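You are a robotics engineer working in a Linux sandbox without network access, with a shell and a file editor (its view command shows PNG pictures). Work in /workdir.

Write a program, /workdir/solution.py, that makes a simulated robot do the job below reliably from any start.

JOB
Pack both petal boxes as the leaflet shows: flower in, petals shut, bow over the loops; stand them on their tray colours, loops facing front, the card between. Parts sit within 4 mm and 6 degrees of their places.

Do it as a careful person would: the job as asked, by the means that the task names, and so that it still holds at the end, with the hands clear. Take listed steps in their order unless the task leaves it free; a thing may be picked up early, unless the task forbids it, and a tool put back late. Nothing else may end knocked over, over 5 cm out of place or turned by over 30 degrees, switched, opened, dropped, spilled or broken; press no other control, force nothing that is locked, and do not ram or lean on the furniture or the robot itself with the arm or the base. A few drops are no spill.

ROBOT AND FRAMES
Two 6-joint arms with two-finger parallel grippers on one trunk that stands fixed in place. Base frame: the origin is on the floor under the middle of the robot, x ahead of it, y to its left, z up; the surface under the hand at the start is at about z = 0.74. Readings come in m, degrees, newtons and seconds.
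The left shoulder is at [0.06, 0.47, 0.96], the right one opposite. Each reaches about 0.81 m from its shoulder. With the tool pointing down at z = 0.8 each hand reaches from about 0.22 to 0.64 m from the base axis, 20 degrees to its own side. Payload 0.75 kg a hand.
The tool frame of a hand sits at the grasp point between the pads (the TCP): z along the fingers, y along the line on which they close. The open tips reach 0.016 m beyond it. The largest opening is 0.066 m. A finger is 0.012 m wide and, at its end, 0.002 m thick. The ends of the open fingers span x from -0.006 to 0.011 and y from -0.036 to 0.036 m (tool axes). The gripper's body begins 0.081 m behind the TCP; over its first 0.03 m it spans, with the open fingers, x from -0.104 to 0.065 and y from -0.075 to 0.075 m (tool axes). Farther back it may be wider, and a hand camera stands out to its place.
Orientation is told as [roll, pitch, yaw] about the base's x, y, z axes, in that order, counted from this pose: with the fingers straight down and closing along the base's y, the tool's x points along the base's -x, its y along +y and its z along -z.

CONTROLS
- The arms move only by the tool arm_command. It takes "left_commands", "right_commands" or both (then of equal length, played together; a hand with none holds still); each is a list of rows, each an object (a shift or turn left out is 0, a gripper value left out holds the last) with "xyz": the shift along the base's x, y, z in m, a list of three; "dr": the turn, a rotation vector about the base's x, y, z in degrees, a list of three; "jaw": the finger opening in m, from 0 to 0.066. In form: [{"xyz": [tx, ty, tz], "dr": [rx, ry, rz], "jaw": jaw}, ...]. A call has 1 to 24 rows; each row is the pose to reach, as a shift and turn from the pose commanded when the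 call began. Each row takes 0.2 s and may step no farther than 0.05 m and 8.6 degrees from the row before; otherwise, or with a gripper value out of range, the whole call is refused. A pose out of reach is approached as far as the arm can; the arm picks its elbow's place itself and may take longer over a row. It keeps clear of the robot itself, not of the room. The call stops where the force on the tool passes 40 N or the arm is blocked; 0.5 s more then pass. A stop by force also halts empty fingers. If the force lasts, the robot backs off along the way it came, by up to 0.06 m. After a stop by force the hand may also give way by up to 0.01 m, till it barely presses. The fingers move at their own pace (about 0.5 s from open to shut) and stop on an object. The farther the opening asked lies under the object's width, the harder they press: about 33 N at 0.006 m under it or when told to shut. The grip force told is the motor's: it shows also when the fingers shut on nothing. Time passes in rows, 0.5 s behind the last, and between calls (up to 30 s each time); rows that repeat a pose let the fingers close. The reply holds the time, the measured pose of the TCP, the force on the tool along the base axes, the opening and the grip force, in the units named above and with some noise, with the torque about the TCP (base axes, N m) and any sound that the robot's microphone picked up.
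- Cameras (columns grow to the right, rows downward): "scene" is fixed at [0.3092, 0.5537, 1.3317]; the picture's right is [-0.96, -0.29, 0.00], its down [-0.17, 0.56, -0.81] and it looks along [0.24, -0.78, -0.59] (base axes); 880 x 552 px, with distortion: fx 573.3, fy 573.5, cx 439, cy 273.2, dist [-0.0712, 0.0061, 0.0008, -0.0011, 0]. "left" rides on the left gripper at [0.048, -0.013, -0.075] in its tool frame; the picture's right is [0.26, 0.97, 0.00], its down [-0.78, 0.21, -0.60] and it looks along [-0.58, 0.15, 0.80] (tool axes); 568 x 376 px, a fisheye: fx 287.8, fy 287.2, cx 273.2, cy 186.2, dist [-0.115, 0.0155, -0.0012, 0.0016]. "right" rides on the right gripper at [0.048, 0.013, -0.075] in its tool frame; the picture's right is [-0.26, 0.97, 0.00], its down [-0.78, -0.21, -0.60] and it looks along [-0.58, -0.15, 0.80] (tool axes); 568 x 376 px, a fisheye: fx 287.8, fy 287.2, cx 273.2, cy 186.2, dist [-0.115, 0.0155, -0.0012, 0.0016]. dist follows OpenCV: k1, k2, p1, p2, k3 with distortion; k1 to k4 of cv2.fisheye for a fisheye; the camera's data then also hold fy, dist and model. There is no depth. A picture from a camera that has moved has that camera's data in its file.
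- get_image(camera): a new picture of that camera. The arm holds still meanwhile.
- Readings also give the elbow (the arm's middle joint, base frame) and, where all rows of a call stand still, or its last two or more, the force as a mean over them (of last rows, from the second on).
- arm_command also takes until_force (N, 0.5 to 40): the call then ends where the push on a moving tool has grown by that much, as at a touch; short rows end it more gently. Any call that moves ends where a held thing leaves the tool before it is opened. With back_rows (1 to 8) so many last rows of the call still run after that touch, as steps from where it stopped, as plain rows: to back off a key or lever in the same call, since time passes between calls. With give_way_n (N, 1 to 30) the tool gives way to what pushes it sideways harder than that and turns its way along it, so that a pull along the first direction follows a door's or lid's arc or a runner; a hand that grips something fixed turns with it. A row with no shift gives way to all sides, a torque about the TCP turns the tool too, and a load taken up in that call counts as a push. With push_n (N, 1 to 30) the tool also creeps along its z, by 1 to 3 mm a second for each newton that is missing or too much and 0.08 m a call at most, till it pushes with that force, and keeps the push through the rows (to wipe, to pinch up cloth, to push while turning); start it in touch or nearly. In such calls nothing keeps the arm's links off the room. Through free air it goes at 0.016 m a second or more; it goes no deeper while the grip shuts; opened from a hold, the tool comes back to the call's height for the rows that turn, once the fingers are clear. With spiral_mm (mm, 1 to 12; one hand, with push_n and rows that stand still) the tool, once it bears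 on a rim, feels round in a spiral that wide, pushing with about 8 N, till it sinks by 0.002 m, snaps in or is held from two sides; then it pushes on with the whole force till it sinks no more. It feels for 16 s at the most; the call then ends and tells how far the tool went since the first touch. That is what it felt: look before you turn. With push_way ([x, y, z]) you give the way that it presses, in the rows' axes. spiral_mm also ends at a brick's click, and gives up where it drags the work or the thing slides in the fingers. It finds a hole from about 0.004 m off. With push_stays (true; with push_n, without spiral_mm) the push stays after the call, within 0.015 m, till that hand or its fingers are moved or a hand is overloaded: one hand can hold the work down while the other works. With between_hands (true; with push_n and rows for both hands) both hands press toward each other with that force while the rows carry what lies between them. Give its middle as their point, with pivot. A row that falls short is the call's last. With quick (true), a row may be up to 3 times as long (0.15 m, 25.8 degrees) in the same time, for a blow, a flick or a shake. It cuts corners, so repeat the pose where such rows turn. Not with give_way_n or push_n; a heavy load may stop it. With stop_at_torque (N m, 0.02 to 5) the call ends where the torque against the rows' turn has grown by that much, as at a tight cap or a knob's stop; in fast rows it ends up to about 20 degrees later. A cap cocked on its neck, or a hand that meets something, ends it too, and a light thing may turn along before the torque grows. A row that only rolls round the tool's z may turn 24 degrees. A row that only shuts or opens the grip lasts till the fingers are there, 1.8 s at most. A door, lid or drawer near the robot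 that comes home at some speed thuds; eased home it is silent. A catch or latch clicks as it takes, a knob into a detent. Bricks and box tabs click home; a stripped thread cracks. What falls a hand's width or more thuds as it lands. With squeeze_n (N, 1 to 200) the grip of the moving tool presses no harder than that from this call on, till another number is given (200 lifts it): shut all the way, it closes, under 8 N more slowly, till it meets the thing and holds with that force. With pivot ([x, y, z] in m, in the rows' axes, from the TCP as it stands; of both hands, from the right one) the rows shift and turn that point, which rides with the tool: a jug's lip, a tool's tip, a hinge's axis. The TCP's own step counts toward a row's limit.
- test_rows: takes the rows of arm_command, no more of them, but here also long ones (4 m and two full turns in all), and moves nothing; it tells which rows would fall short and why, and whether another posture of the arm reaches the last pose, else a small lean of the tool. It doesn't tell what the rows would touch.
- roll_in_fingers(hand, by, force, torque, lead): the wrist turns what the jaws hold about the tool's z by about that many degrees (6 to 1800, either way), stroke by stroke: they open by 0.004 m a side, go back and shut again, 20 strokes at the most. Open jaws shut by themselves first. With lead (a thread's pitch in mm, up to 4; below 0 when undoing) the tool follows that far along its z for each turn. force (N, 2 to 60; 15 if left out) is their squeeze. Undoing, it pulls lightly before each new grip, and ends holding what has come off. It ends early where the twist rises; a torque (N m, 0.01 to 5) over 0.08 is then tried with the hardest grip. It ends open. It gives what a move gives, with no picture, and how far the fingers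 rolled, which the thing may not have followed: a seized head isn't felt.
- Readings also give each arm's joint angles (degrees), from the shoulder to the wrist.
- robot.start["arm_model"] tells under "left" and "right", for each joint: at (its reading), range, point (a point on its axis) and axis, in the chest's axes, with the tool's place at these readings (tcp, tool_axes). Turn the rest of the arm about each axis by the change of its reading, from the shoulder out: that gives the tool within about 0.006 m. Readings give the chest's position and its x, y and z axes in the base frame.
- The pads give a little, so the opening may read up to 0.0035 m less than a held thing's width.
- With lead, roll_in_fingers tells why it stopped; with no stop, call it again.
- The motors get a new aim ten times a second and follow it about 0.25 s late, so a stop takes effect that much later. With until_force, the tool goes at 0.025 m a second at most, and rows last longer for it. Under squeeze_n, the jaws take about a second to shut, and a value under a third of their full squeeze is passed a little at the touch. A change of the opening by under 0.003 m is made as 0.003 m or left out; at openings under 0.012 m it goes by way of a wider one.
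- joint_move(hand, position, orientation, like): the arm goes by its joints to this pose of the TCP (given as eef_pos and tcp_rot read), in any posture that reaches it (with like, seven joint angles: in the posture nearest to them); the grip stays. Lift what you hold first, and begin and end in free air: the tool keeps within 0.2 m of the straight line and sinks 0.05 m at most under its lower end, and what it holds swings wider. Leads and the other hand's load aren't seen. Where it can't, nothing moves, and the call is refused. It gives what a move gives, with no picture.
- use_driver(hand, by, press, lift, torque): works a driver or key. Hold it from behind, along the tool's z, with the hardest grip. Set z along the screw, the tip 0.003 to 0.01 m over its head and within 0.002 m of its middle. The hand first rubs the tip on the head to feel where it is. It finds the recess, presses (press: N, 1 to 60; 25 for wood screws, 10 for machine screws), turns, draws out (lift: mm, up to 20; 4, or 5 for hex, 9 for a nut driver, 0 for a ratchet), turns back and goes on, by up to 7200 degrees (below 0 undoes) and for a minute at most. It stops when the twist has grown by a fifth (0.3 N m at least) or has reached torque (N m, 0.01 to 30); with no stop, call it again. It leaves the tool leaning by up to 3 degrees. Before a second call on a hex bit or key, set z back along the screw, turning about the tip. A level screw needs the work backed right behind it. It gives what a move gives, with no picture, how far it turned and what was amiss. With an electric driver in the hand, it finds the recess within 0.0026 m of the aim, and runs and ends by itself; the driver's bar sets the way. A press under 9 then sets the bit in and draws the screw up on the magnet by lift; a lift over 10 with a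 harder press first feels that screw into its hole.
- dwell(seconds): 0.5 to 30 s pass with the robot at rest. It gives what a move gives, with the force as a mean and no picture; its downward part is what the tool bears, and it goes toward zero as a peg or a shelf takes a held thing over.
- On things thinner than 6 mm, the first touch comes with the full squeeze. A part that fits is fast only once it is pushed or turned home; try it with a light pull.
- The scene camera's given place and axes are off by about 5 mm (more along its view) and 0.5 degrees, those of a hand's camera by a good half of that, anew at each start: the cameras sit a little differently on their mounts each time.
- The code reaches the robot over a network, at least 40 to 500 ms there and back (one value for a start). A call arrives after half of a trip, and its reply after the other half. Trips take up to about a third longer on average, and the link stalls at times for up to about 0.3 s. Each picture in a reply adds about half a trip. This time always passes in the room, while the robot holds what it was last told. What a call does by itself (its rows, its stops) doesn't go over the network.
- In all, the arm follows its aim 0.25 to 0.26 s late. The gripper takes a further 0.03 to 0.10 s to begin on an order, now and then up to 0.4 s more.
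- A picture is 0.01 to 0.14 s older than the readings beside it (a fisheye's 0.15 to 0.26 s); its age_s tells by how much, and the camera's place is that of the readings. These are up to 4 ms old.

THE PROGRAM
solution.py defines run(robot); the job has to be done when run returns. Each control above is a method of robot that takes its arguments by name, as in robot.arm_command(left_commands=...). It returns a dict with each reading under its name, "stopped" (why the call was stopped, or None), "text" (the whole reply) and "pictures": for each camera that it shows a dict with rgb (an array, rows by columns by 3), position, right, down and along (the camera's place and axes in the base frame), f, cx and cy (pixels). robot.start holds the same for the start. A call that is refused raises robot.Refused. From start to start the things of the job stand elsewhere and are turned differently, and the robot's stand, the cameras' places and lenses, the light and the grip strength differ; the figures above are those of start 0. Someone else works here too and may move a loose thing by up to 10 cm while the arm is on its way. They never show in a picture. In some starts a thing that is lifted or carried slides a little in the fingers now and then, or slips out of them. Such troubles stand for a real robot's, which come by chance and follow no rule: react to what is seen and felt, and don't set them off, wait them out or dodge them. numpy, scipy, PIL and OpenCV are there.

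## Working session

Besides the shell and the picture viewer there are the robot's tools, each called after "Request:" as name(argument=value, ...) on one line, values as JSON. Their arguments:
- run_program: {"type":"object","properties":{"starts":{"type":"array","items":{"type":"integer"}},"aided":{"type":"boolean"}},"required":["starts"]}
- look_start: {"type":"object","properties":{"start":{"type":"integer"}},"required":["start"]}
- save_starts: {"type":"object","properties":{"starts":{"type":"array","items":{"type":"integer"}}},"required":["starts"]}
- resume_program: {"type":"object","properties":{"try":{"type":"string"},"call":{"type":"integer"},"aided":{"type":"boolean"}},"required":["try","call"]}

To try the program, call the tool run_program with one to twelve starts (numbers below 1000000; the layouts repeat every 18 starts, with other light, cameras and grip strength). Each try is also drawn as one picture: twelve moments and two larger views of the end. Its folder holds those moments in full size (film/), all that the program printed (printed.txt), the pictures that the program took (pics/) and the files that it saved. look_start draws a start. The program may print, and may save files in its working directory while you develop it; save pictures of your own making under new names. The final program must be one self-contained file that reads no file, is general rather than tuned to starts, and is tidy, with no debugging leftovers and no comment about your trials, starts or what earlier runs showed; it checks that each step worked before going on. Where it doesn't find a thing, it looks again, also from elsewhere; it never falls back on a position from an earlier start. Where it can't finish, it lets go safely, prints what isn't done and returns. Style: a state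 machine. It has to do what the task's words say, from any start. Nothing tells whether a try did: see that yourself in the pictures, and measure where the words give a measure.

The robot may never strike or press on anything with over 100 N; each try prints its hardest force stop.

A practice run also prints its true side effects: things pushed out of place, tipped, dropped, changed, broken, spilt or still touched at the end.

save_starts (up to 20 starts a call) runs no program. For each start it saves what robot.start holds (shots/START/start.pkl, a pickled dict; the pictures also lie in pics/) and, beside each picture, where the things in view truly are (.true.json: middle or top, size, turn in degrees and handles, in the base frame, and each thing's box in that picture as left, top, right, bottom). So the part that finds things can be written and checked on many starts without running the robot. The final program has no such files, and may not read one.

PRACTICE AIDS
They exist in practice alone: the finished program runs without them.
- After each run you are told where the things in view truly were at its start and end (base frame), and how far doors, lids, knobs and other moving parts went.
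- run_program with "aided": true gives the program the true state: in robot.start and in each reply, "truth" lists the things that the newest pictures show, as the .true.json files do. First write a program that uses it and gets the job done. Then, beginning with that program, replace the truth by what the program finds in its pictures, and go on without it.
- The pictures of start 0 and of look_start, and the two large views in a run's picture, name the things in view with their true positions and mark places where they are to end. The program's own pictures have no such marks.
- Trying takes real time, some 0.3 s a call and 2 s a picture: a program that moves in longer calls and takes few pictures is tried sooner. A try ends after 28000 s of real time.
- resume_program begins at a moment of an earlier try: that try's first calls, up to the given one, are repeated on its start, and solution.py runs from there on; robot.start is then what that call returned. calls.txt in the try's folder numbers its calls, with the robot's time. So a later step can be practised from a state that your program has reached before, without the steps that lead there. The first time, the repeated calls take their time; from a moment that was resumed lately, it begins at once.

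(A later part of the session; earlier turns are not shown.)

```bash
cd /workdir && sed -n 1,420p src/b_vision.py
```

```text
# ---------------------------------------------------------------- pictures

# Colours as (log red/green, log blue/green), counted from those of the table's wood.
HUES = {"wood": (0, 0), "green": (-0.36, 0.17), "pink": (0.01, 0.39), "green felt": (-0.65, 0), "pink felt": (0.5, 0.57),
        "peony": (0, 0.77), "rose": (-0.12, -0.3), "bow": (-1.0, -0.28), "grey": (-0.18, 0.3)}
HUE_INDEX = {name: i for i, name in enumerate(HUES)}
HAND_CAMERA = {
    "left": (np.array([0.0481, -0.0127, -0.0748]),
             squared([[0.2561, -0.7755, -0.5771], [0.9667, 0.2056, 0.1527], [0, -0.5969, 0.8023]])),
    "right": (np.array([0.0481, 0.0127, -0.0748]),
              squared([[-0.2561, -0.7755, -0.5771], [0.9667, -0.2056, -0.1527], [0, -0.5969, 0.8023]]))}


def sample(image, uv):
    uv = np.clip(uv, -100, 5000).astype(np.float32)
    return cv2.remap(image, uv[..., 0], uv[..., 1], cv2.INTER_LINEAR, borderMode=cv2.BORDER_CONSTANT, borderValue=0)


class Lens:
    def __init__(self, picture):
        self.fisheye = picture["model"] == "fisheye"
        self.f = np.array([picture["f"], picture["fy"]])
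        self.centre = np.array([picture["cx"], picture["cy"]])
        self.dist = picture["dist"]
        height, width = picture["rgb"].shape[:2]
        self.grid = self.rays(np.stack(np.meshgrid(np.arange(width), np.arange(height)), -1)).astype(np.float32)

    def _spread(self, t):
        d, t2 = self.dist, t * t
        return 1 + t2 * (d[0] + t2 * (d[1] + t2 * (d[2] + t2 * d[3])))

    def _warp(self, x, y):
        d, r2 = self.dist, x * x + y * y
        k = 1 + r2 * (d[0] + r2 * (d[1] + r2 * d[4]))
        return np.stack([x * k + 2 * d[2] * x * y + d[3] * (r2 + 2 * x * x),
                         y * k + d[2] * (r2 + 2 * y * y) + 2 * d[3] * x * y], -1)

    def project(self, points, pose):
        X = (points - pose[0]) @ pose[1]
        if self.fisheye:
            r = np.hypot(X[..., 0], X[..., 1]) + 1e-12
            t = np.arctan2(r, X[..., 2])
            return X[..., :2] * (t * self._spread(t) / r)[..., None] * self.f + self.centre
        flat = np.clip(X[..., :2] / np.maximum(X[..., 2:], 1e-3), -1.5, 1.5)
        return self._warp(flat[..., 0], flat[..., 1]) * self.f + self.centre

    def rays(self, uv):
        seen = (np.asarray(uv, float) - self.centre) / self.f
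        if self.fisheye:
            t = bent = np.linalg.norm(seen, axis=-1, keepdims=True) + 1e-12
            for _ in range(12):
                t = bent / self._spread(t)
            return np.concatenate([seen / bent * np.sin(t), np.cos(t)], -1)
        flat = seen
        for _ in range(8):
            flat = flat + seen - self._warp(flat[..., 0], flat[..., 1])
        rays = np.concatenate([flat, np.ones_like(flat[..., :1])], -1)
        return rays / np.linalg.norm(rays, axis=-1, keepdims=True)


def on_level(pose, rays, z=TABLE):
    """Where the rays of a camera meet a level plane."""
    d = rays @ pose[1].T
    return pose[0] + d * ((z - pose[0][2]) / np.minimum(d[..., 2], -1e-3))[..., None]


class View:
    """A picture whose pixels are sorted by colour."""

    def __init__(self, camera, picture, lens, arm=None, wood=None):
        self.camera, self.lens = camera, lens
        self.q, self.width = (arm.q, arm.width) if arm else (None, None)
        self.told = np.array(picture["position"]), squared(np.transpose([picture[k] for k in ("right", "down", "along")]))
        self.rgb = cv2.GaussianBlur(picture["rgb"].astype(np.float32), (0, 0), 0.7)
        log = np.log(self.rgb + 4)
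        colour = np.stack([log[..., 0] - log[..., 1], log[..., 2] - log[..., 1], log[..., 1]], -1)
        X, few = on_level(self.told, lens.grid[::4, ::4]), colour[::4, ::4]
        table = ((X[..., 0] > 0.22) & (X[..., 0] < 0.68) & (np.abs(X[..., 1]) < 0.6) & (few[..., 2] > 4)
                 & (few[..., 0] > 0.08) & (few[..., 1] < -0.24) & (few[..., 1] > -0.55))
        self.wood = np.median(few[table], 0) if table.sum() > 300 or wood is None else wood
        self.hue, self.light = colour[..., :2] - self.wood[:2], colour[..., 2] - self.wood[2]
        self.kind = ((self.hue[:, :, None] - np.float32(list(HUES.values()))) ** 2).sum(-1).argmin(-1)
        pale = np.isin(self.kind, [HUE_INDEX[name] for name in ("grey", "pink", "green")])
        self.dark = (self.light < -0.62) & pale | (self.light < -1.2) & (self.kind != HUE_INDEX["bow"]) | (self.light < -2)

    def mask(self, *names):
        return np.isin(self.kind, [HUE_INDEX[name] for name in names]) & ~self.dark

    def refine(self, points, normals):
        """Move edge points to where the colour is halfway between its two sides."""
        colours = sample(self.rgb, points[:, None] + normals[:, None] * np.linspace(-2.5, 2.5, 11)[:, None])
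        change = colours[:, :1] - colours[:, -1:]
        share = np.clip(((colours - colours[:, -1:]) * change).sum(-1) / ((change * change).sum(-1) + 1e-6), 0, 1)
        return points + normals * ((share[:, 1:] + share[:, :-1]).sum(1) / 4 - 2.5)[:, None]

    def normals(self, points, tangents, pose):
        uv = self.lens.project(points, pose)
        along = self.lens.project(points + 0.01 * tangents, pose) - uv
        return uv, along[:, ::-1] * [1, -1] / (np.linalg.norm(along, axis=1, keepdims=True) + 1e-12)

    def draw(self, quads, pose, zoom=1):
        image = np.zeros(np.multiply(self.dark.shape, zoom), np.uint8)
        for quad in np.round((self.lens.project(quads, pose) * zoom + (zoom - 1) / 2) * 8).astype(np.int32):
            cv2.fillConvexPoly(image, quad, 255, 8, 3)
        return image

    def match(self, shape, pose, mask, reach, hidden=None):
        """Pair the outline of a shape with edges of the mask, up to reach pixels away.

        Gives the indices of the shape's points, the edge points, the normals, the number of points in sight
        and the number of points on the outline.
        """
        quads, points, tangents = shape
        uv, n = self.normals(points, tangents, pose)
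        filled = sample(self.draw(quads, pose, 2), (uv[:, None] + n[:, None] * np.array([-2.2, -0.9, 0.9, 2.2])[:, None]) * 2 + 0.5) > 128
        outward, inward = (filled == [1, 1, 0, 0]).all(1), (filled == [0, 0, 1, 1]).all(1)
        n[inward] *= -1
        index = np.nonzero(outward | inward)[0]
        if not len(index):
            return index, uv[:0], n[:0], 0, 0
        uv, n, k = uv[index], n[index], np.arange(-reach - 3, reach + 4.0)
        line = uv[:, None] + n[:, None] * k[:, None]
        inside = sample(mask.astype(np.float32), line)
        clear = sample((~self.dark if hidden is None else ~self.dark & ~hidden).astype(np.float32), line)
        span = len(k) - 6
        clear = np.min([clear[:, i:i + span] for i in range(7)], 0) > 0.7
        step = clear * sum(inside[:, i:i + span] - inside[:, i + 4:i + 4 + span] for i in range(3)) / 3
        best = (step - 0.3 * np.abs(k[3:-3]) / reach).argmax(1)
        good = step[np.arange(len(best)), best] > 0.6
        edge = self.refine(uv + n * k[3:-3][best][:, None], n)
        return index[good], edge[good], n[good], int((good | clear[:, reach]).sum()), len(index)


# ---------------------------------------------------------------- shapes: (quads, edge points, their tangents)

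def strip(a, b, across=0):
    """The surface between two polylines."""
    a, b = np.asarray(a, float), np.asarray(b, float)
    points = [(a[:-1] + a[1:]) / 2, (b[:-1] + b[1:]) / 2] + [a + (b - a) * (i + 0.5) / across for i in range(across)]
    tangents = [a[1:] - a[:-1], b[1:] - b[:-1]] + [b - a] * across
    return np.stack([a[:-1], a[1:], b[1:], b[:-1]], 1), np.vstack(points), np.vstack(tangents)


def joined(shapes):
    return tuple(np.concatenate(part) for part in zip(*shapes))


def placed(shape, p, R):
    return shape[0] @ R.T + p, shape[1] @ R.T + p, shape[2] @ R.T


def outline(corners, per_side):
    corners = np.asarray(corners, float)
    t = np.linspace(0, len(corners), len(corners) * per_side + 1)
    return np.stack([np.interp(t, np.arange(len(corners) + 1), np.append(c, c[0])) for c in corners.T], 1)


def rectangle(half_x, half_y, z, per_side=6):
    return outline([[half_x, half_y, z], [-half_x, half_y, z], [-half_x, -half_y, z], [half_x, -half_y, z]], per_side)


def panel(corners, per_side=10):
    ring = outline(corners, per_side)
    return np.array([corners], float), (ring[1:] + ring[:-1]) / 2, ring[1:] - ring[:-1]


def block(half_x, half_y, low, high, per_side=10):
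    a, b = rectangle(half_x, half_y, low, per_side), rectangle(half_x, half_y, high, per_side)
    uprights = strip(a[::per_side], b[::per_side], per_side // 2)
    return np.vstack([uprights[0], b[None, :-1:per_side]]), *joined([uprights, strip(a, b)])[1:]


CIRCLE = np.array([[np.cos(t), np.sin(t), 0] for t in np.linspace(0, 2 * np.pi, 25)])


def round_shape(*profile):
    """A solid of revolution from (radius, height) in mm."""
    rings = [(CIRCLE * radius + UP * z) / 1000 for radius, z in profile]
    return joined([strip(a, b) for a, b in zip(rings, rings[1:])])


def petal_edge(height, knots, inward, half_width):
    """The edge of a shut petal from its profile in mm; x runs inward from the crease and z up."""
    t = np.linspace(0, 1, 17)
    return np.c_[CubicSpline(knots, inward)(t), PchipInterpolator(knots, half_width)(t), t * height] / 1000


CREASE, FLAT = np.array([0.028, 0, 0.0007]), 72.0      # FLAT: the petals' angle in an unfolded box
SIDE_EDGE = petal_edge(51.8, [0, 0.15, 0.3, 0.45, 0.6, 0.75, 0.88, 0.96, 1], [0, 0, 0.3, 1, 2.6, 5.5, 9.9, 14, 16.7],
                       [26.6, 26.1, 25.7, 24.8, 23.3, 20.1, 15.4, 9.7, 5.5])
LOOP_EDGE = petal_edge(62.9, [0, 0.15, 0.3, 0.45, 0.6, 0.75, 0.88, 1], [0, -0.8, -0.5, 0.8, 4, 10, 18.4, 28.9],
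                       [26.5, 26.5, 26.1, 24.7, 21.5, 16, 9.6, 4])
RING = np.array([0.0265, 0, 0.0701])
SIDE_PETAL = strip(SIDE_EDGE, SIDE_EDGE * [1, -1, 1], 5)
LOOP_PETAL = joined([strip(LOOP_EDGE, LOOP_EDGE * [1, -1, 1], 5),
                     strip(RING + CIRCLE[:, ::-1] * 0.0139, RING + CIRCLE[:, ::-1] * 0.0073)])
BOX_FLOOR = (rectangle(0.028, 0.028, 0.0007, 1)[None, :4], np.zeros((0, 3)), np.zeros((0, 3)))


def petal_frame(k, angle):
    """Origin and axes of a petal in its box; petals 0 and 2, on the box's x, carry the loops."""
    return Rz(90 * k) @ CREASE, Rz(90 * k) @ Ry(angle) @ np.diag([-1.0, 1, 1])


def box_shape(angles):
    return joined([placed(SIDE_PETAL if k % 2 else LOOP_PETAL, *petal_frame(k, angles[k])) for k in range(4)] + [BOX_FLOOR])


def bow_shape():
    """The bow's collar runs along its y."""
    parts = [block(0.00825, 0.0205, 0, 0.012, 6)]
    out = (1 - CIRCLE[::2, :1]) / 2
    rise = UP * (0.0065 + 0.0058 * CIRCLE[::2, 1:2] * (0.55 + 0.75 * out))
    near, far = (np.array(a) + out * (np.array(b) - a) + rise
                 for a, b in (([0.009, 0.002, 0], [0.0265, 0.009, 0]), ([0.0055, 0.008, 0], [0.0195, 0.0205, 0])))
    parts += [strip(near * [i, j, 1], far * [i, j, 1], 3) for i in (-1, 1) for j in (-1, 1)]
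    knots = [strip(CIRCLE[::3] * 0.0038 + [x, 0, 0.006], np.tile([x, 0, 0.006], (9, 1))) for x in (-0.008, 0.008)]
    return joined(parts + knots)


def hollow(x, half, floor, rim, eye):
    """As much of the floor of a hollow in the tray as shows from the eye."""
    eye, half = eye - [x, 0, 0], np.array(half)
    seen = eye[:2] + (np.array([-half, half]) - eye[:2]) * (eye[2] - floor) / (eye[2] - rim)
    (x0, y0), (x1, y1) = np.clip(seen, -half, half)
    return panel([[x + a, b, floor] for a, b in ((x0, y0), (x1, y0), (x1, y1), (x0, y1))])


POCKET_AT = {"green": -0.09, "pink": 0.09}      # along the tray's x
POCKET_HALF, POCKET_FLOOR, POCKET_RIM, TRAY_TOP = 0.0297, 0.006, 0.0165, 0.018
TRAY, HOLDER = block(0.1325, 0.041, 0, TRAY_TOP), block(0.05, 0.03, 0, 0.02)
CARD_HALF, CARD_HEIGHT = (0.035, 0.0012), 0.05
BOW = bow_shape()
FLOWERS = {"rose": round_shape((10, 1), (16, 7), (18.6, 15), (17, 23), (10, 29), (0, 30)),
           "peony": round_shape((12, 1), (17.6, 7), (16, 13), (9, 19), (0, 20))}


def frame(values):
    """Place and axes of a thing; its values begin with x, y, z, yaw and its lean about the base's x and y."""
    return values[:3], turn([values[4], values[5], 0]) @ Rz(values[3])


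def kind_of(name):
    return "flower" if name in FLOWERS else name.split()[-1]


def looks_of(name, values, eye):
    """The coloured parts of a thing, as {colour: shape}.

    A box's further values are its petals' angles; the card's is the depth to which it is sunk in a slot.
    """
    kind, (p, R) = kind_of(name), frame(values)
    if kind == "tray":
        parts = {colour + " felt": hollow(x, [POCKET_HALF] * 2, POCKET_FLOOR, POCKET_RIM, R.T @ (eye - p))
                 for colour, x in POCKET_AT.items()}
    elif kind == "box":
        parts = {name.split()[0]: box_shape(values[6:])}
    elif kind == "card":
        parts = {"grey": block(*CARD_HALF, values[6], CARD_HEIGHT)}
    else:
        parts = {"bow": BOW} if kind == "bow" else {name: FLOWERS[name]}
    return {colour: placed(shape, p, R) for colour, shape in parts.items()}


# ---------------------------------------------------------------- the fingers, seen by their own camera

def finger_edges(width):
    """Points on the outlines of both fingers, their tangents, and a point inside the finger for each."""
    lines = (([8.79, 0, 15.9], [-1.34, 0, 15.88], np.linspace(0.25, 0.75, 5)),
             ([-1.34, 0, 15.88], [-22.31, 5.33, -48], np.linspace(0.06, 0.6, 16)),
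             ([9.07, 1.86, 14.13], [20.41, 23.05, -39.5], np.linspace(0.06, 0.7, 16)))
    side = np.array([0, width / 2, 0])
    points = np.vstack([a + np.subtract(b, a) * t[:, None] for a, b, t in lines]) / 1000 + side
    tangents = np.vstack([np.tile(np.subtract(b, a), (len(t), 1)) for a, b, t in lines]) / 1000
    inner = np.tile(side + [0.004, 0.005, -0.008], (len(points), 1))
    return [np.vstack([part, part * [1, -1, 1]]) for part in (points, tangents, inner)]


def mounted(hand, mount):
    return HAND_CAMERA[hand][0] + mount[:3], turn(mount[3:]) @ HAND_CAMERA[hand][1]


def find_mount(view):
    """How the camera sits on its hand, from the outline of the open fingers."""
    spread = np.array([0.003] * 3 + [0.25] * 3)
    points, tangents, inner = finger_edges(view.width)
    z = np.zeros(6)
    for reach in (25, 20, 12, 8, 5, 3, 3):
        pose = mounted(view.camera, z * spread)
        uv, n = view.normals(points, tangents, pose)
        n *= np.sign(((uv - view.lens.project(inner, pose)) * n).sum(1))[:, None]
        k = np.arange(-reach - 2, reach + 3.0)
        red = sample(view.rgb[..., 0], uv[:, None] + n[:, None] * k[:, None])
        rise = (red[:, 4:] + red[:, 3:-1] - red[:, 1:-3] - red[:, :-4]) / 2 * (red[:, :-4] < 95)
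        good = rise.max(1) > 30
        edge = view.refine(uv + n * k[2:-2][rise.argmax(1)][:, None], n)

        def misses(z):
            return ((view.lens.project(points, mounted(view.camera, z * spread)) - edge) * n).sum(1)[good]
        r = misses(z)
        J = np.transpose([(misses(z + 1e-3 * e) - r) / 1e-3 for e in np.eye(6)])
        w = 1 / (max(reach / 3, 0.7) ** 2 + r * r)
        z = z - np.linalg.solve((J.T * w) @ J + np.eye(6), (J.T * w) @ r + z)
    return z * spread, int((np.abs(r) < 0.7).sum())


# ---------------------------------------------------------------- finding things in a picture

def on_work_area(p):
    return 0.19 < p[0] < 0.72 and abs(p[1]) < 0.56


def blobs(view, pose, colour, z):
    """Patches of a colour, largest first, as (place at the height z, area in pixels)."""
    mask = cv2.morphologyEx(view.mask(colour).astype(np.uint8), cv2.MORPH_OPEN, np.ones((2, 2), np.uint8))
    _, _, stats, middles = cv2.connectedComponentsWithStats(mask)
    found = [(on_level(pose, view.lens.rays(middle), z), area) for middle, area in zip(middles[1:], stats[1:, 4]) if area > 12]
    return sorted((blob for blob in found if on_work_area(blob[0])), key=lambda blob: -blob[1])[:8]


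def overlay(view, pose, quads, worth):
    """How well a silhouette fits the picture at its best shift (0 to 1), and that shift in pixels."""
    image = view.draw(quads, pose)
    x, y, width, height = cv2.boundingRect(image)
    if width * height == 0:
        return 0, np.zeros(2)
    rim, reach = 2 + max(width, height) // 25, 3 + max(width, height) // 3
    inside = np.pad(image[y:y + height, x:x + width] > 0, rim).astype(np.float32)
    around = cv2.dilate(inside, np.ones((2 * rim + 1,) * 2, np.uint8)) - inside
    margin = rim + reach
    window = np.pad(worth, margin)[y:y + height + 2 * margin, x:x + width + 2 * margin]
    _, best, _, at = cv2.minMaxLoc(cv2.matchTemplate(window, inside / inside.sum() - around / around.sum(), cv2.TM_CCORR))
    return best / 2, np.array(at) - reach


def search_tray(view, pose, values):
    ends = [[p for p, area in blobs(view, pose, colour + " felt", TABLE + 0.01)
             if 0.2 < area / max(1, np.count_nonzero(view.draw(rectangle(0.03, 0.03, 0, 1)[None, :4] + p, pose))) < 1.3]
            for colour in POCKET_AT]
    return [np.r_[(a + b)[:2] / 2, values[2], heading(b - a), values[4:]]
            for a in ends[0] for b in ends[1] if abs(np.linalg.norm(b - a) - 0.18) < 0.025]


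def search(view, pose, name, values):
    """Values at which a thing that lies like this, but elsewhere, would fit the picture; the best first."""
    kind = kind_of(name)
    if kind == "tray":
        return search_tray(view, pose, values)
    (colour, shape), = looks_of(name, np.r_[0, 0, values[2], 0, values[4:]], pose[0]).items()
    level = shape[0][..., 2].mean()
    covered = view.dark | (view.mask("green", "pink") & (kind != "box"))
    worth = np.where(view.mask(colour), 1, np.where(covered, 0, -1)).astype(np.float32)
    found = []
    for p, area in blobs(view, pose, colour, level):
        p = p * [1, 1, 0]
        size = [np.count_nonzero(view.draw(placed(shape, p, Rz(a))[0], pose)) for a in (0, 60, 120)]
        if not 0.12 * min(size) < area < 1.6 * max(size):
            continue
        for yaws in [[values[3]]] if kind == "flower" else [range(0, 90, 6), range(90, 180, 6)]:
            at = p
            for _ in range(2):
                score, shift, yaw = max(((*overlay(view, pose, placed(shape, at, Rz(a))[0], worth), a) for a in yaws),
                                        key=lambda trial: trial[0])
                at = on_level(pose, view.lens.rays(view.lens.project(at + UP * level, pose) + shift), level) * [1, 1, 0]
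                yaws = [yaw] if kind == "flower" else range(yaw - 8, yaw + 9, 2)
            if score > 0.42 and on_work_area(at):
                found.append((score, np.r_[at[:2], values[2], values[3] + wrap(yaw - values[3], 180), values[4:]]))
    return [values for _, values in sorted(found, key=lambda item: -item[0])]


# ---------------------------------------------------------------- what is known of the arms and the things

Fit = namedtuple("Fit", "x P fitting in_sight surprise")


class World:
    """A Kalman filter over the cameras' and joints' errors and the things' places, fed with outlines."""

    WOBBLE = [0.0005] * 3 + [0.12] * 3     # what a hand's pose differs by from picture to picture
    BEND = [0.2, 0.25, 0.25, 0.4, 0.4, 0.4]      # what its joints' errors differ by from posture to posture

    def __init__(self):
        self.at, self.x, self.P, self.view = {}, np.zeros(0), np.zeros((0, 0)), None
        self.put("scene", np.zeros(6), [0.005] * 3 + [0.5] * 3)
        for hand in SIDE:
            self.put(hand, np.zeros(6), [0.8, 0.7, 0.7, 1.8, 1.8, 1.8])
            self.put(hand + " mount", np.zeros(6), [0.003] * 3 + [0.3] * 3)
            self.new_posture(hand)

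    def __getitem__(self, name):
        return self.x[self.at[name]].copy()

    def put(self, name, value, spread):
        if name not in self.at:
            self.at[name] = np.arange(len(value)) + len(self.x)
            self.x, self.P = np.pad(self.x, (0, len(value))), np.pad(self.P, (0, len(value)))
        i = self.at[name]
        self.x[i] = value
        self.P[i], self.P[:, i] = 0, 0
        self.P[i, i] = np.square(spread)

    def loosen(self, name, spread):
        i = self.at[name][:len(spread)]
        self.P[i, i] += np.square(spread)

    def spread(self, name):
        return np.sqrt(np.diag(self.P)[self.at[name]])

    def new_posture(self, hand):
        self.put(hand + " bend", np.zeros(6), self.BEND)

    def offset(self, hand, x=None):
        x = self.x if x is None else x
        return x[self.at[hand]] + x[self.at[hand + " bend"]]

    def camera(self, view, x=None):
        if view is not self.view:
            self.put("wobble", np.zeros(6), self.WOBBLE)
            self.view = view
        x = self.x if x is None else x
```

```bash
cd /workdir && sed -n 420,560p src/b_vision.py
```

```text
        x = self.x if x is None else x
        if view.camera == "scene":
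            error = x[self.at["scene"]]
            return view.told[0] + error[:3], turn(error[3:]) @ view.told[1]
        p, R = forward(view.camera, view.q + self.offset(view.camera, x))
        wobble = x[self.at["wobble"]]
        p, R = p + wobble[:3], turn(wobble[3:]) @ R
        at, axes = mounted(view.camera, x[self.at[view.camera + " mount"]])
        return p + R @ at, R @ axes

    def fit(self, view, name, start, reaches):
        """Fit a thing to a view, beginning at the values start.

        Gives the state and covariance that follow, the share of the outline that fits, the share of it that
        is in sight, and the surprise (a chi-square) at the change.
        """
        self.camera(view)
        hand = view.camera
        lens = np.concatenate([self.at[key] for key in ([hand] if hand == "scene" else
                                                        ["wobble", hand, hand + " bend", hand + " mount"])])
        own = self.at[name]
        index = np.concatenate([lens, own])
        scale = np.sqrt(np.diag(self.P))[index]
        prior = np.linalg.inv(self.P[np.ix_(index, index)] / np.outer(scale, scale) + 1e-9 * np.eye(len(index)))
        hidden = view.mask("bow") if kind_of(name) == "box" else None
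        x = self.x.copy()
        x[own] = start
        for reach in reaches:
            pose = self.camera(view, x)
            shapes = looks_of(name, x[own], pose[0])
            pairs = [view.match(shape, pose, view.mask(colour), reach, hidden) for colour, shape in shapes.items()]
            edges, normals = (np.vstack([pair[k] for pair in pairs]) for k in (1, 2))

            def misses(shapes, pose):
                points = np.vstack([shape[1][pair[0]] for shape, pair in zip(shapes.values(), pairs)])
                return ((view.lens.project(points, pose) - edges) * normals).sum(1)
            r, J = misses(shapes, pose), np.zeros((len(edges), len(index)))
            for column, i in enumerate(index):
                nudged = x.copy()
                nudged[i] += 1e-3 * scale[column]
                J[:, column] = ((misses(shapes, self.camera(view, nudged)) if column < len(lens) else
                                 misses(looks_of(name, nudged[own], pose[0]), pose)) - r) / 1e-3
            now, step, soft = (x - self.x)[index] / scale, np.zeros(len(index)), max(0.6, reach / 6)
            for _ in range(5):
                w = 1 / (9 * (soft ** 2 + (r + J @ step) ** 2))
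                information = (J.T * w) @ J + prior
                step = -np.linalg.solve(information, (J.T * w) @ r + prior @ now)
            x[index] += step * scale
        change = (x - self.x)[index] / scale
        gain = (self.P[:, index] / scale) @ prior
        P = self.P - gain @ (np.linalg.inv(prior) - np.linalg.inv(information)) @ gain.T
        in_sight, whole = (sum(pair[k] for pair in pairs) for k in (3, 4))
        close = np.abs(r) < (2.5 if kind_of(name) == "flower" else 1.5)
        return Fit(self.x + gain @ change, (P + P.T) / 2, close.sum() / max(in_sight, 12),
                   in_sight / max(whole, 1), float(change @ prior @ change))


THINGS = ("green box", "pink box", "tray", "first bow", "second bow", "rose", "peony", "card")


def lying(name):
    """The values of a thing as it is laid out, and how far they may differ where only a search has placed it."""
    more = {"box": [FLAT] * 4, "card": [0.012]}.get(kind_of(name), [])
    return (np.r_[0, 0, TABLE + 0.008 * (name == "card"), 0, 0, 0, more],
            np.r_[0.03, 0.03, 0.0003, 0.1 if name in FLOWERS else 10, 0.2, 0.2, [1.5 if value > 1 else 0.0003 for value in more]])


class Eyes:
    """Takes pictures and keeps the world's picture of the things and the arms up to date."""

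    def __init__(self, robot, arms):
        self.robot, self.arms, self.world = robot, arms, World()
        self.lenses, self.wood = {}, {}
        self.sightings = dict.fromkeys(THINGS, 0)       # 0: the thing's place is not known
        self.loose = set(THINGS)                        # the things that lie on the table by themselves
        for name in THINGS:
            self.world.put(name, *lying(name))

    def view(self, camera, picture=None):
        picture = picture or self.robot.get_image(camera=camera)["pictures"][camera]
        if camera not in self.lenses:
            self.lenses[camera] = Lens(picture)
        view = View(camera, picture, self.lenses[camera], self.arms.arm.get(camera), self.wood.get(camera))
        self.wood[camera] = view.wood
        return view

    def find_mount(self, view):
        mount, support = find_mount(view)
        if support >= 35:
            self.world.put(view.camera + " mount", mount, [0.0005] * 3 + [0.15] * 3)
        return support >= 35

    def new_posture(self, hand):
        self.world.new_posture(hand)
        self.arms[hand].offset = self.world.offset(hand)

    def accept(self, name, fit):
        self.world.x, self.world.P = fit.x, fit.P
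        self.sightings[name] += 1
        for hand in SIDE:
            self.arms[hand].offset = self.world.offset(hand)
        return True

    def follow(self, view, name, fitting=0.6):
        """Refine the place of a thing that is about where it is thought to be; gives whether it shows there."""
        self.world.loosen(name, [0.0004, 0.0004, 0.0001, 0.2])
        fit = self.world.fit(view, name, self.world[name], (12, 8, 5, 3, 3))
        return fit.fitting > fitting and fit.in_sight > 0.25 and fit.surprise < 60 and self.accept(name, fit)

    def candidates(self, view, name):
        """Where a search puts a loose thing; it does not stray far, and one bow is not taken for the other."""
        world, known = self.world, self.sightings[name]
        twins = [world[other] for other in THINGS if other != name and other.endswith("bow") and name.endswith("bow")
                 and self.sightings[other]]
        values = lying(name)[0]
        values[3] = world[name][3]
        for start in search(view, world.camera(view), name, values)[:4]:
            away = np.linalg.norm(start[:2] - world[name][:2]) if known else 0.06
            if away < 0.15 and all(np.linalg.norm(start[:2] - twin[:2]) > min(away, 0.06) for twin in twins):
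                yield start

    def sight(self, view, name):
        """Look for a thing, also away from its known place if it is loose; gives whether it shows."""
        world = self.world
        if self.sightings[name] and self.follow(view, name, 0.75 if name in self.loose else 0.6):
            return True
        if name not in self.loose:
            return False
        fits = []
        for start in list(self.candidates(view, name)):
            fit = world.fit(view, name, start, (5, 4, 3, 3)) if self.sightings[name] else None
            if fit is None or fit.surprise > 40:
                before = world.x.copy(), world.P.copy()
                world.put(name, start, lying(name)[1])
                fit = world.fit(view, name, start, (5, 4, 3, 3))
                world.x, world.P = before
            fits.append(fit)
        fits = [fit for fit in fits if fit.fitting > 0.6 and fit.in_sight > 0.45]
        return bool(fits) and self.accept(name, max(fits, key=lambda fit: fit.fitting))
```

```bash
cd /workdir && cat src/c_moves.py
```

```text
# ---------------------------------------------------------------- where a hand can be

def at_tip(tip, R):
    """The tool pose that has the fingers' ends at this point."""
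    return np.asarray(tip, float) - R @ TIP, R


def tip_of(pose):
    return pose[0] + pose[1] @ TIP


def drawn_back(pose, by):
    return pose[0] - pose[1][:, 2] * by, pose[1]


def raised(pose, by):
    return pose[0] + UP * by, pose[1]


def no_lower(pose, height):
    return raised(pose, max(0.0, height - tip_of(pose)[2]))


def carried(pose, start, end):
    """Where a pose goes that rides on a frame which moves from start to end."""
    spin = end[1] @ start[1].T
    return end[0] + spin @ (pose[0] - start[0]), spin @ pose[1]


def strain(hand, pose):
    """How awkward a pose is for an arm; infinite where the arm cannot take it."""
    found = postures(hand, *pose)
    wrist = pose[0] - HAND * pose[1][:, 2]
    if not found or not within_limits(found[0]) or abs(found[0][5]) > 162 or found[0][4] < 15 or wrist[0] < 0.19:
        return np.inf
    stretch = np.linalg.norm(wrist - shoulder(hand))
    return (max(0, stretch - 0.52) / 0.04) ** 2 + (max(0, 0.25 - wrist[0]) / 0.05) ** 2 + (found[0][5] / 160) ** 4


def gap(pose, jaw, points):
    """About how far the hand stays from the points."""
    x, y, z = ((points - pose[0]) @ pose[1]).T
    y, back = np.abs(y) - jaw / 2, TIP[2] - z
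    fingers = np.max([-0.0013 - 0.33 * back - x, x - 0.0088 - 0.21 * back, -y, y - 0.002 - 0.39 * back, -back], 0)
    body = np.max([np.abs(x) - 0.027, y - 0.045, 0.071 - back], 0)
    cameras = np.max([x - 0.068, -0.113 - x, y + jaw / 2 - 0.03, np.where(x > 0, 0.085, 0.11) - back], 0)
    return min(fingers.min(), body.min(), cameras.min())


def crowding(pose, jaw, points):
    room = gap(pose, jaw, points)
    return np.inf if room < 0.002 else (max(0, 0.012 - room) / 0.004) ** 2


def from_line(points, a, b):
    """The level distances of points from the line between a and b."""
    way = (b - a)[:2]
    t = np.clip((points[:, :2] - a[:2]) @ way / (way @ way + 1e-9), 0, 1)
    return np.linalg.norm(points[:, :2] - a[:2] - t[:, None] * way, axis=1)


# ---------------------------------------------------------------- how things are gripped

Grip = namedtuple("Grip", "jaw squeeze widths release radius hang")
GRIPS = {"box": Grip(0.02, 10, (-1, 0.004), 0.02, 0.1, 0.035),
         "flower": Grip(0.056, 6, (0.028, 0.041), 0.047, 0.02, 0),
         "bow": Grip(0.056, 8, (0.036, 0.044), 0.054, 0.03, 0),
         "card": Grip(0.024, 10, (-1, 0.005), 0.016, 0.036, 0.002),
         "tray": Grip(0.042, 10, (0.046, 0.067), 0.042, 0.14, 0)}
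Transfer = namedtuple("Transfer", "cost hand pick goal")


def leaning(point, low, axes, leans):
    """Grips about a point, leaning round the line on which the fingers close, with the tips down to low."""
    for R in (axes, axes @ Rz(180)):
        for lean in leans:
            tool = R @ Ry(lean)
            depth = (point[2] - low - 0.005 * abs(np.sin(np.radians(lean)))) / -tool[2, 2]
            yield (lean / 22) ** 2, at_tip(point + tool[:, 2] * depth, tool)


def grips(name, values):
    """The poses in which a thing can be taken, each with a cost."""
    kind, (p, R) = kind_of(name), frame(values)
    if kind == "box":
        for k in (1, 3):
            origin, axes = petal_frame(k, values[6 + k])
            tip = p + R @ (origin + axes @ [0.0095, 0, 0.044])
            for roll in (90, -90):
                for lean in (0, 12, -12):
                    yield (lean / 10) ** 2, at_tip(tip, R @ pointing(90 * k + 180, 15, roll) @ Ry(lean))
    elif kind == "flower":
        waist, low = (0.015, 0.007) if name == "rose" else (0.008, 0.003)
        for toward in range(0, 180, 30):
            yield from leaning(p + UP * waist, p[2] + low, pointing(toward, 0), (0, 15, -15, 30, -30))
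    elif kind == "bow":
        yield from leaning(p + UP * 0.006, p[2] + 0.003, R @ DOWN, (0, 12, -12, 24, -24, 36, -36))
    elif kind == "card":
        for tilt in (0, 4, -4, 8, -8):
            for cost, pose in leaning(p + UP * 0.044, p[2] + 0.034, R @ turn([tilt, 0, 0]) @ DOWN, (0, 10, -10, 20, -20, 30, -30)):
                yield cost + (tilt / 4) ** 2, pose
    else:
        for x in POCKET_AT.values():
            for diagonal in (45, -45):
                yield from leaning(p + R @ [x, 0, 0.013], p[2] + 0.008, R @ pointing(diagonal, 0), range(-40, 41, 10))


# The leaflet leans away at the back of the table.
LEAFLET = np.array([[0.63 + 0.55 * z, y, TABLE + z] for z in np.arange(0.02, 0.27, 0.03) for y in np.arange(-0.24, 0.3, 0.03)])


class Hands:
    """Moves the hands round what stands on the table, and takes things from place to place."""

    def __init__(self, robot):
        self.arms = Arms(robot)
        self.eyes = Eyes(robot, self.arms)
        self.world = self.eyes.world
        self.holder = None          # the frame of the card's holder
        self.holding = None         # the hand, the thing in it, and the thing's frame in the tool's

    def points(self, name, values=None):
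        """Points on a thing."""
        values = self.world[name] if values is None else values
        if name == "tray":
            return placed(TRAY, *frame(values))[1]
        return np.vstack([shape[1] for shape in looks_of(name, values, UP).values()])

    def obstacles(self, *but):
        known = [self.points(name) for name in THINGS if self.eyes.sightings[name] and name not in but]
        return np.vstack(known + [LEAFLET] + ([placed(HOLDER, *self.holder)[1]] if self.holder else []))

    def go(self, hand, *waypoints, step=0.02, **options):
        stop = self.arms.play({hand: self.arms.plan(hand, waypoints, step)}, **options)
        if stop:
            raise Trouble(f"the {hand} hand was stopped: {stop}")

    def rest_pose(self, hand):
        return at_tip([0.27, -0.45 * SIDE[hand], TABLE + 0.2], pointing(0, 0))

    def park(self, hand):
        if np.linalg.norm(self.arms[hand].pose[0] - self.rest_pose(hand)[0]) > 0.03:
            self.travel(hand, self.rest_pose(hand), alone=False)

    def travel(self, hand, goal, jaw=OPEN, alone=True):
        """Take an empty hand to a pose, over whatever stands between."""
        if alone:
            self.park(OTHER[hand])
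        start, points = self.arms[hand].pose, self.obstacles()
        far = np.linalg.norm(start[0] - goal[0]) > 0.06 or np.linalg.norm(turn_of(goal[1] @ start[1].T)) > 25
        if not far:
            return self.go(hand, (*goal, jaw))
        self.eyes.new_posture(hand)
        near = (from_line(points, start[0], goal[0]) < 0.11) & (points[:, 2] < TABLE + 0.11) & (points[:, 0] < 0.63)
        height = max(points[near, 2], default=TABLE) + 0.04
        start = self.arms[hand].pose
        out = drawn_back(start, min(0.05, max(0, height - tip_of(start)[2])))
        ends = [postures(hand, *no_lower(pose, height)) for pose in (out, goal)]
        if not all(ends):
            raise Trouble(f"the {hand} arm cannot rise over the things")
        a, b = ends[0][0], ends[1][0]
        fine = [no_lower(forward(hand, a + (b - a) * t), height) for t in np.linspace(0, 1, 41)]
        effort = np.cumsum([max(np.linalg.norm(p[0] - q[0]) / 0.038, np.linalg.norm(turn_of(p[1] @ q[1].T)) / 6.8)
                            for p, q in zip(fine, fine[1:])])
        shares = np.interp(np.linspace(0, effort[-1], int(effort[-1]) + 2), np.r_[0, effort], np.linspace(0, 1, 41))
        across = [(*no_lower(forward(hand, a + (b - a) * t), height), jaw) for t in shares]
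        self.go(hand, out, across[0][:2], *across, across[-1], (*goal, jaw), step=0.042)

    def look(self, hand, *names):
        """Take a picture with a hand's camera; gives those of the things that show."""
        self.last_view = view = self.eyes.view(hand)
        return [name for name in names if self.eyes.sight(view, name)]

    def route(self, hand, name, start, end):
        """Waypoints that carry a thing level and low from one tool pose to above another, or None."""
        grip, points = GRIPS[kind_of(name)], self.obstacles(name)
        away = from_line(points, tip_of(start), tip_of(end))
        if kind_of(name) == "box":
            away = away - 0.05
        under = max(points[(away < grip.radius + 0.012) & (points[:, 0] < 0.63), 2], default=TABLE)
        beside = max(points[(away < 0.12) & (points[:, 0] < 0.63), 2], default=TABLE)
        above = {"box": 0.04, "card": 0.036}.get(kind_of(name), 0.007) + grip.hang
        height = max(under + above + 0.014, beside - 0.045, tip_of(start)[2] + 0.02 + grip.hang, tip_of(end)[2] + 0.025 + grip.hang)
        start, end = no_lower(start, height), no_lower(end, height)
        spin = heading((end[1] @ start[1].T)[:, 0])
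        rest = turn_of(end[1] @ (Rz(spin) @ start[1]).T)
        for way in (spin, spin - 360 * np.sign(spin)):
            count = int(max(np.linalg.norm(end[0] - start[0]) / 0.026, abs(way) / 6.5)) + 1
            poses = [at_tip(tip_of(start) + (tip_of(end) - tip_of(start)) * t, turn(rest * t) @ Rz(way * t) @ start[1])
                     for t in np.linspace(0, 1, count + 1)]
            if all(strain(hand, pose) < np.inf for pose in poses) and self.arms[hand].joint_path(poses, postures(hand, *start)[0]):
                return poses
        return None

    def plan(self, name, goals, *hosts):
        """The easiest way to take a thing to one of the goals (cost, frame), or None; hosts are to receive it."""
        values, points = self.world[name], self.obstacles(name, *hosts)
        kind, now = kind_of(name), frame(values)
        jaw, goals = GRIPS[kind].jaw, sorted(goals, key=lambda goal: goal[0])
        picks = []
        for cost, pose in grips(name, values):
            costs = {hand: cost + strain(hand, pose) + 0.2 * strain(hand, drawn_back(pose, 0.08)) for hand in SIDE}
            if min(costs.values()) < np.inf:
                near = crowding(pose, jaw, points)
                picks += [(cost + near, hand, pose) for hand, cost in costs.items()]
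        best = Transfer(1e3, None, None, None)
        for cost, hand, pose in sorted(picks, key=lambda pick: pick[0]):
            for extra, goal in goals:
                if cost + extra >= best.cost:
                    break
                place = carried(pose, now, goal)
                total = cost + extra + strain(hand, place) + np.linalg.norm(turn_of(goal[1] @ now[1].T)) / 200
                if total < best.cost:
                    total += crowding(place, GRIPS[kind].release, points)
                if total < best.cost and (kind == "tray" or self.route(hand, name, pose, place)):
                    best = Transfer(total, hand, pose, goal)
        return best if best.hand else None

    def reach_for(self, name, goals, *hosts):
        """Bring a hand before a thing and look at it there, until it is where the grip was planned for."""
        for _ in range(4):
            transfer = self.plan(name, goals, *hosts)
            if transfer is None:
                raise Trouble(f"no grip takes the {name} where it is to go")
            before = frame(self.world[name])
            self.travel(transfer.hand, drawn_back(transfer.pick, 0.09 if kind_of(name) in ("box", "tray") else 0.07))
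            if not self.look(transfer.hand, name):
                self.eyes.sightings[name] = 0
                raise Trouble(f"the {name} is not where it was")
            now = frame(self.world[name])
            if np.linalg.norm(now[0] - before[0]) < 0.012 and np.linalg.norm(turn_of(now[1] @ before[1].T)) < 7:
                return transfer._replace(pick=carried(transfer.pick, before, now))
        raise Trouble(f"the {name} does not stay in place")

    def close_on(self, name, transfer):
        hand, grip = transfer.hand, GRIPS[kind_of(name)]
        before = (*drawn_back(transfer.pick, 0.028), grip.jaw)
        self.go(hand, before, before, before, squeeze_n=grip.squeeze)
        self.go(hand, transfer.pick, step=0.008)
        width = self.arms.jaw(hand, OPEN if name == "tray" else 0, squeeze_n=grip.squeeze)
        self.holding = hand, name, carried(frame(self.world[name]), self.arms[hand].pose, (np.zeros(3), np.eye(3)))
        if not grip.widths[0] < width < grip.widths[1]:
            raise Trouble(f"the grip on the {name} is {width * 1000:.0f} mm wide")

    def held_frame(self):
        hand, _, inside = self.holding
        return carried(inside, (np.zeros(3), np.eye(3)), self.arms[hand].pose)

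    def pose_for(self, goal):
        """The tool pose that puts the held thing into this frame."""
        return carried((np.zeros(3), np.eye(3)), self.holding[2], goal)

    def expect(self, name, where, spread, more=None):
        """Believe a thing to be in this frame, give or take the spread of its six values."""
        values, (p, R) = self.world[name], where
        yaw = heading(R[:, 0])
        lean = turn_of(R @ Rz(-yaw))
        more = values[6:] if more is None else more
        self.world.put(name, np.r_[p, yaw, lean[:2], more], np.r_[spread, [3 if kind_of(name) == "box" else 0.0005] * len(more)])

    def check_held(self):
        """Look at the thing in the fingers and note how it sits there."""
        hand, name, _ = self.holding
        kind = kind_of(name)
        angles = [0.1, 0.1, 0.1] if kind == "flower" else [3, 3, 3]
        view = self.eyes.view(hand)
        self.world.camera(view)
        self.expect(name, self.held_frame(), [0.003] * 3 + angles, [0.0] if kind == "card" else None)
        fit = self.world.fit(view, name, self.world[name], (20, 14, 9, 6, 4, 3))
        if fit.fitting < 0.5 or fit.in_sight < 0.2:
            raise Trouble(f"the {name} does not show in the fingers")
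        camera, (at, axes) = self.world.camera(view, fit.x), mounted(hand, self.world[hand + " mount"])
        self.holding = hand, name, carried(frame(fit.x[self.world.at[name]]), camera, (at, axes))

    def carry(self, goal):
        """Lift the held thing and bring it over its goal."""
        hand, name, _ = self.holding
        route = self.route(hand, name, self.arms[hand].pose, self.pose_for(goal))
        if route is None:
            raise Trouble(f"the {name} cannot be carried to its goal")
        self.eyes.loose.discard(name)
        self.go(hand, route[0], step=0.012)
        self.eyes.new_posture(hand)
        self.go(hand, *route, step=0.035)

    def let_go(self, spread):
        """Open the fingers, draw the hand back and expect the thing where it was let go."""
        hand, name, _ = self.holding
        kind, where = kind_of(name), self.held_frame()
        self.arms.jaw(hand, GRIPS[kind].release)
        self.holding = None
        pose = self.arms[hand].pose
        self.go(hand, drawn_back(pose, 0.03), step=0.01)
        self.go(hand, (*drawn_back(pose, 0.09 if kind in ("box", "tray") else 0.07), OPEN), squeeze_n=200)
        self.expect(name, where, spread)
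```

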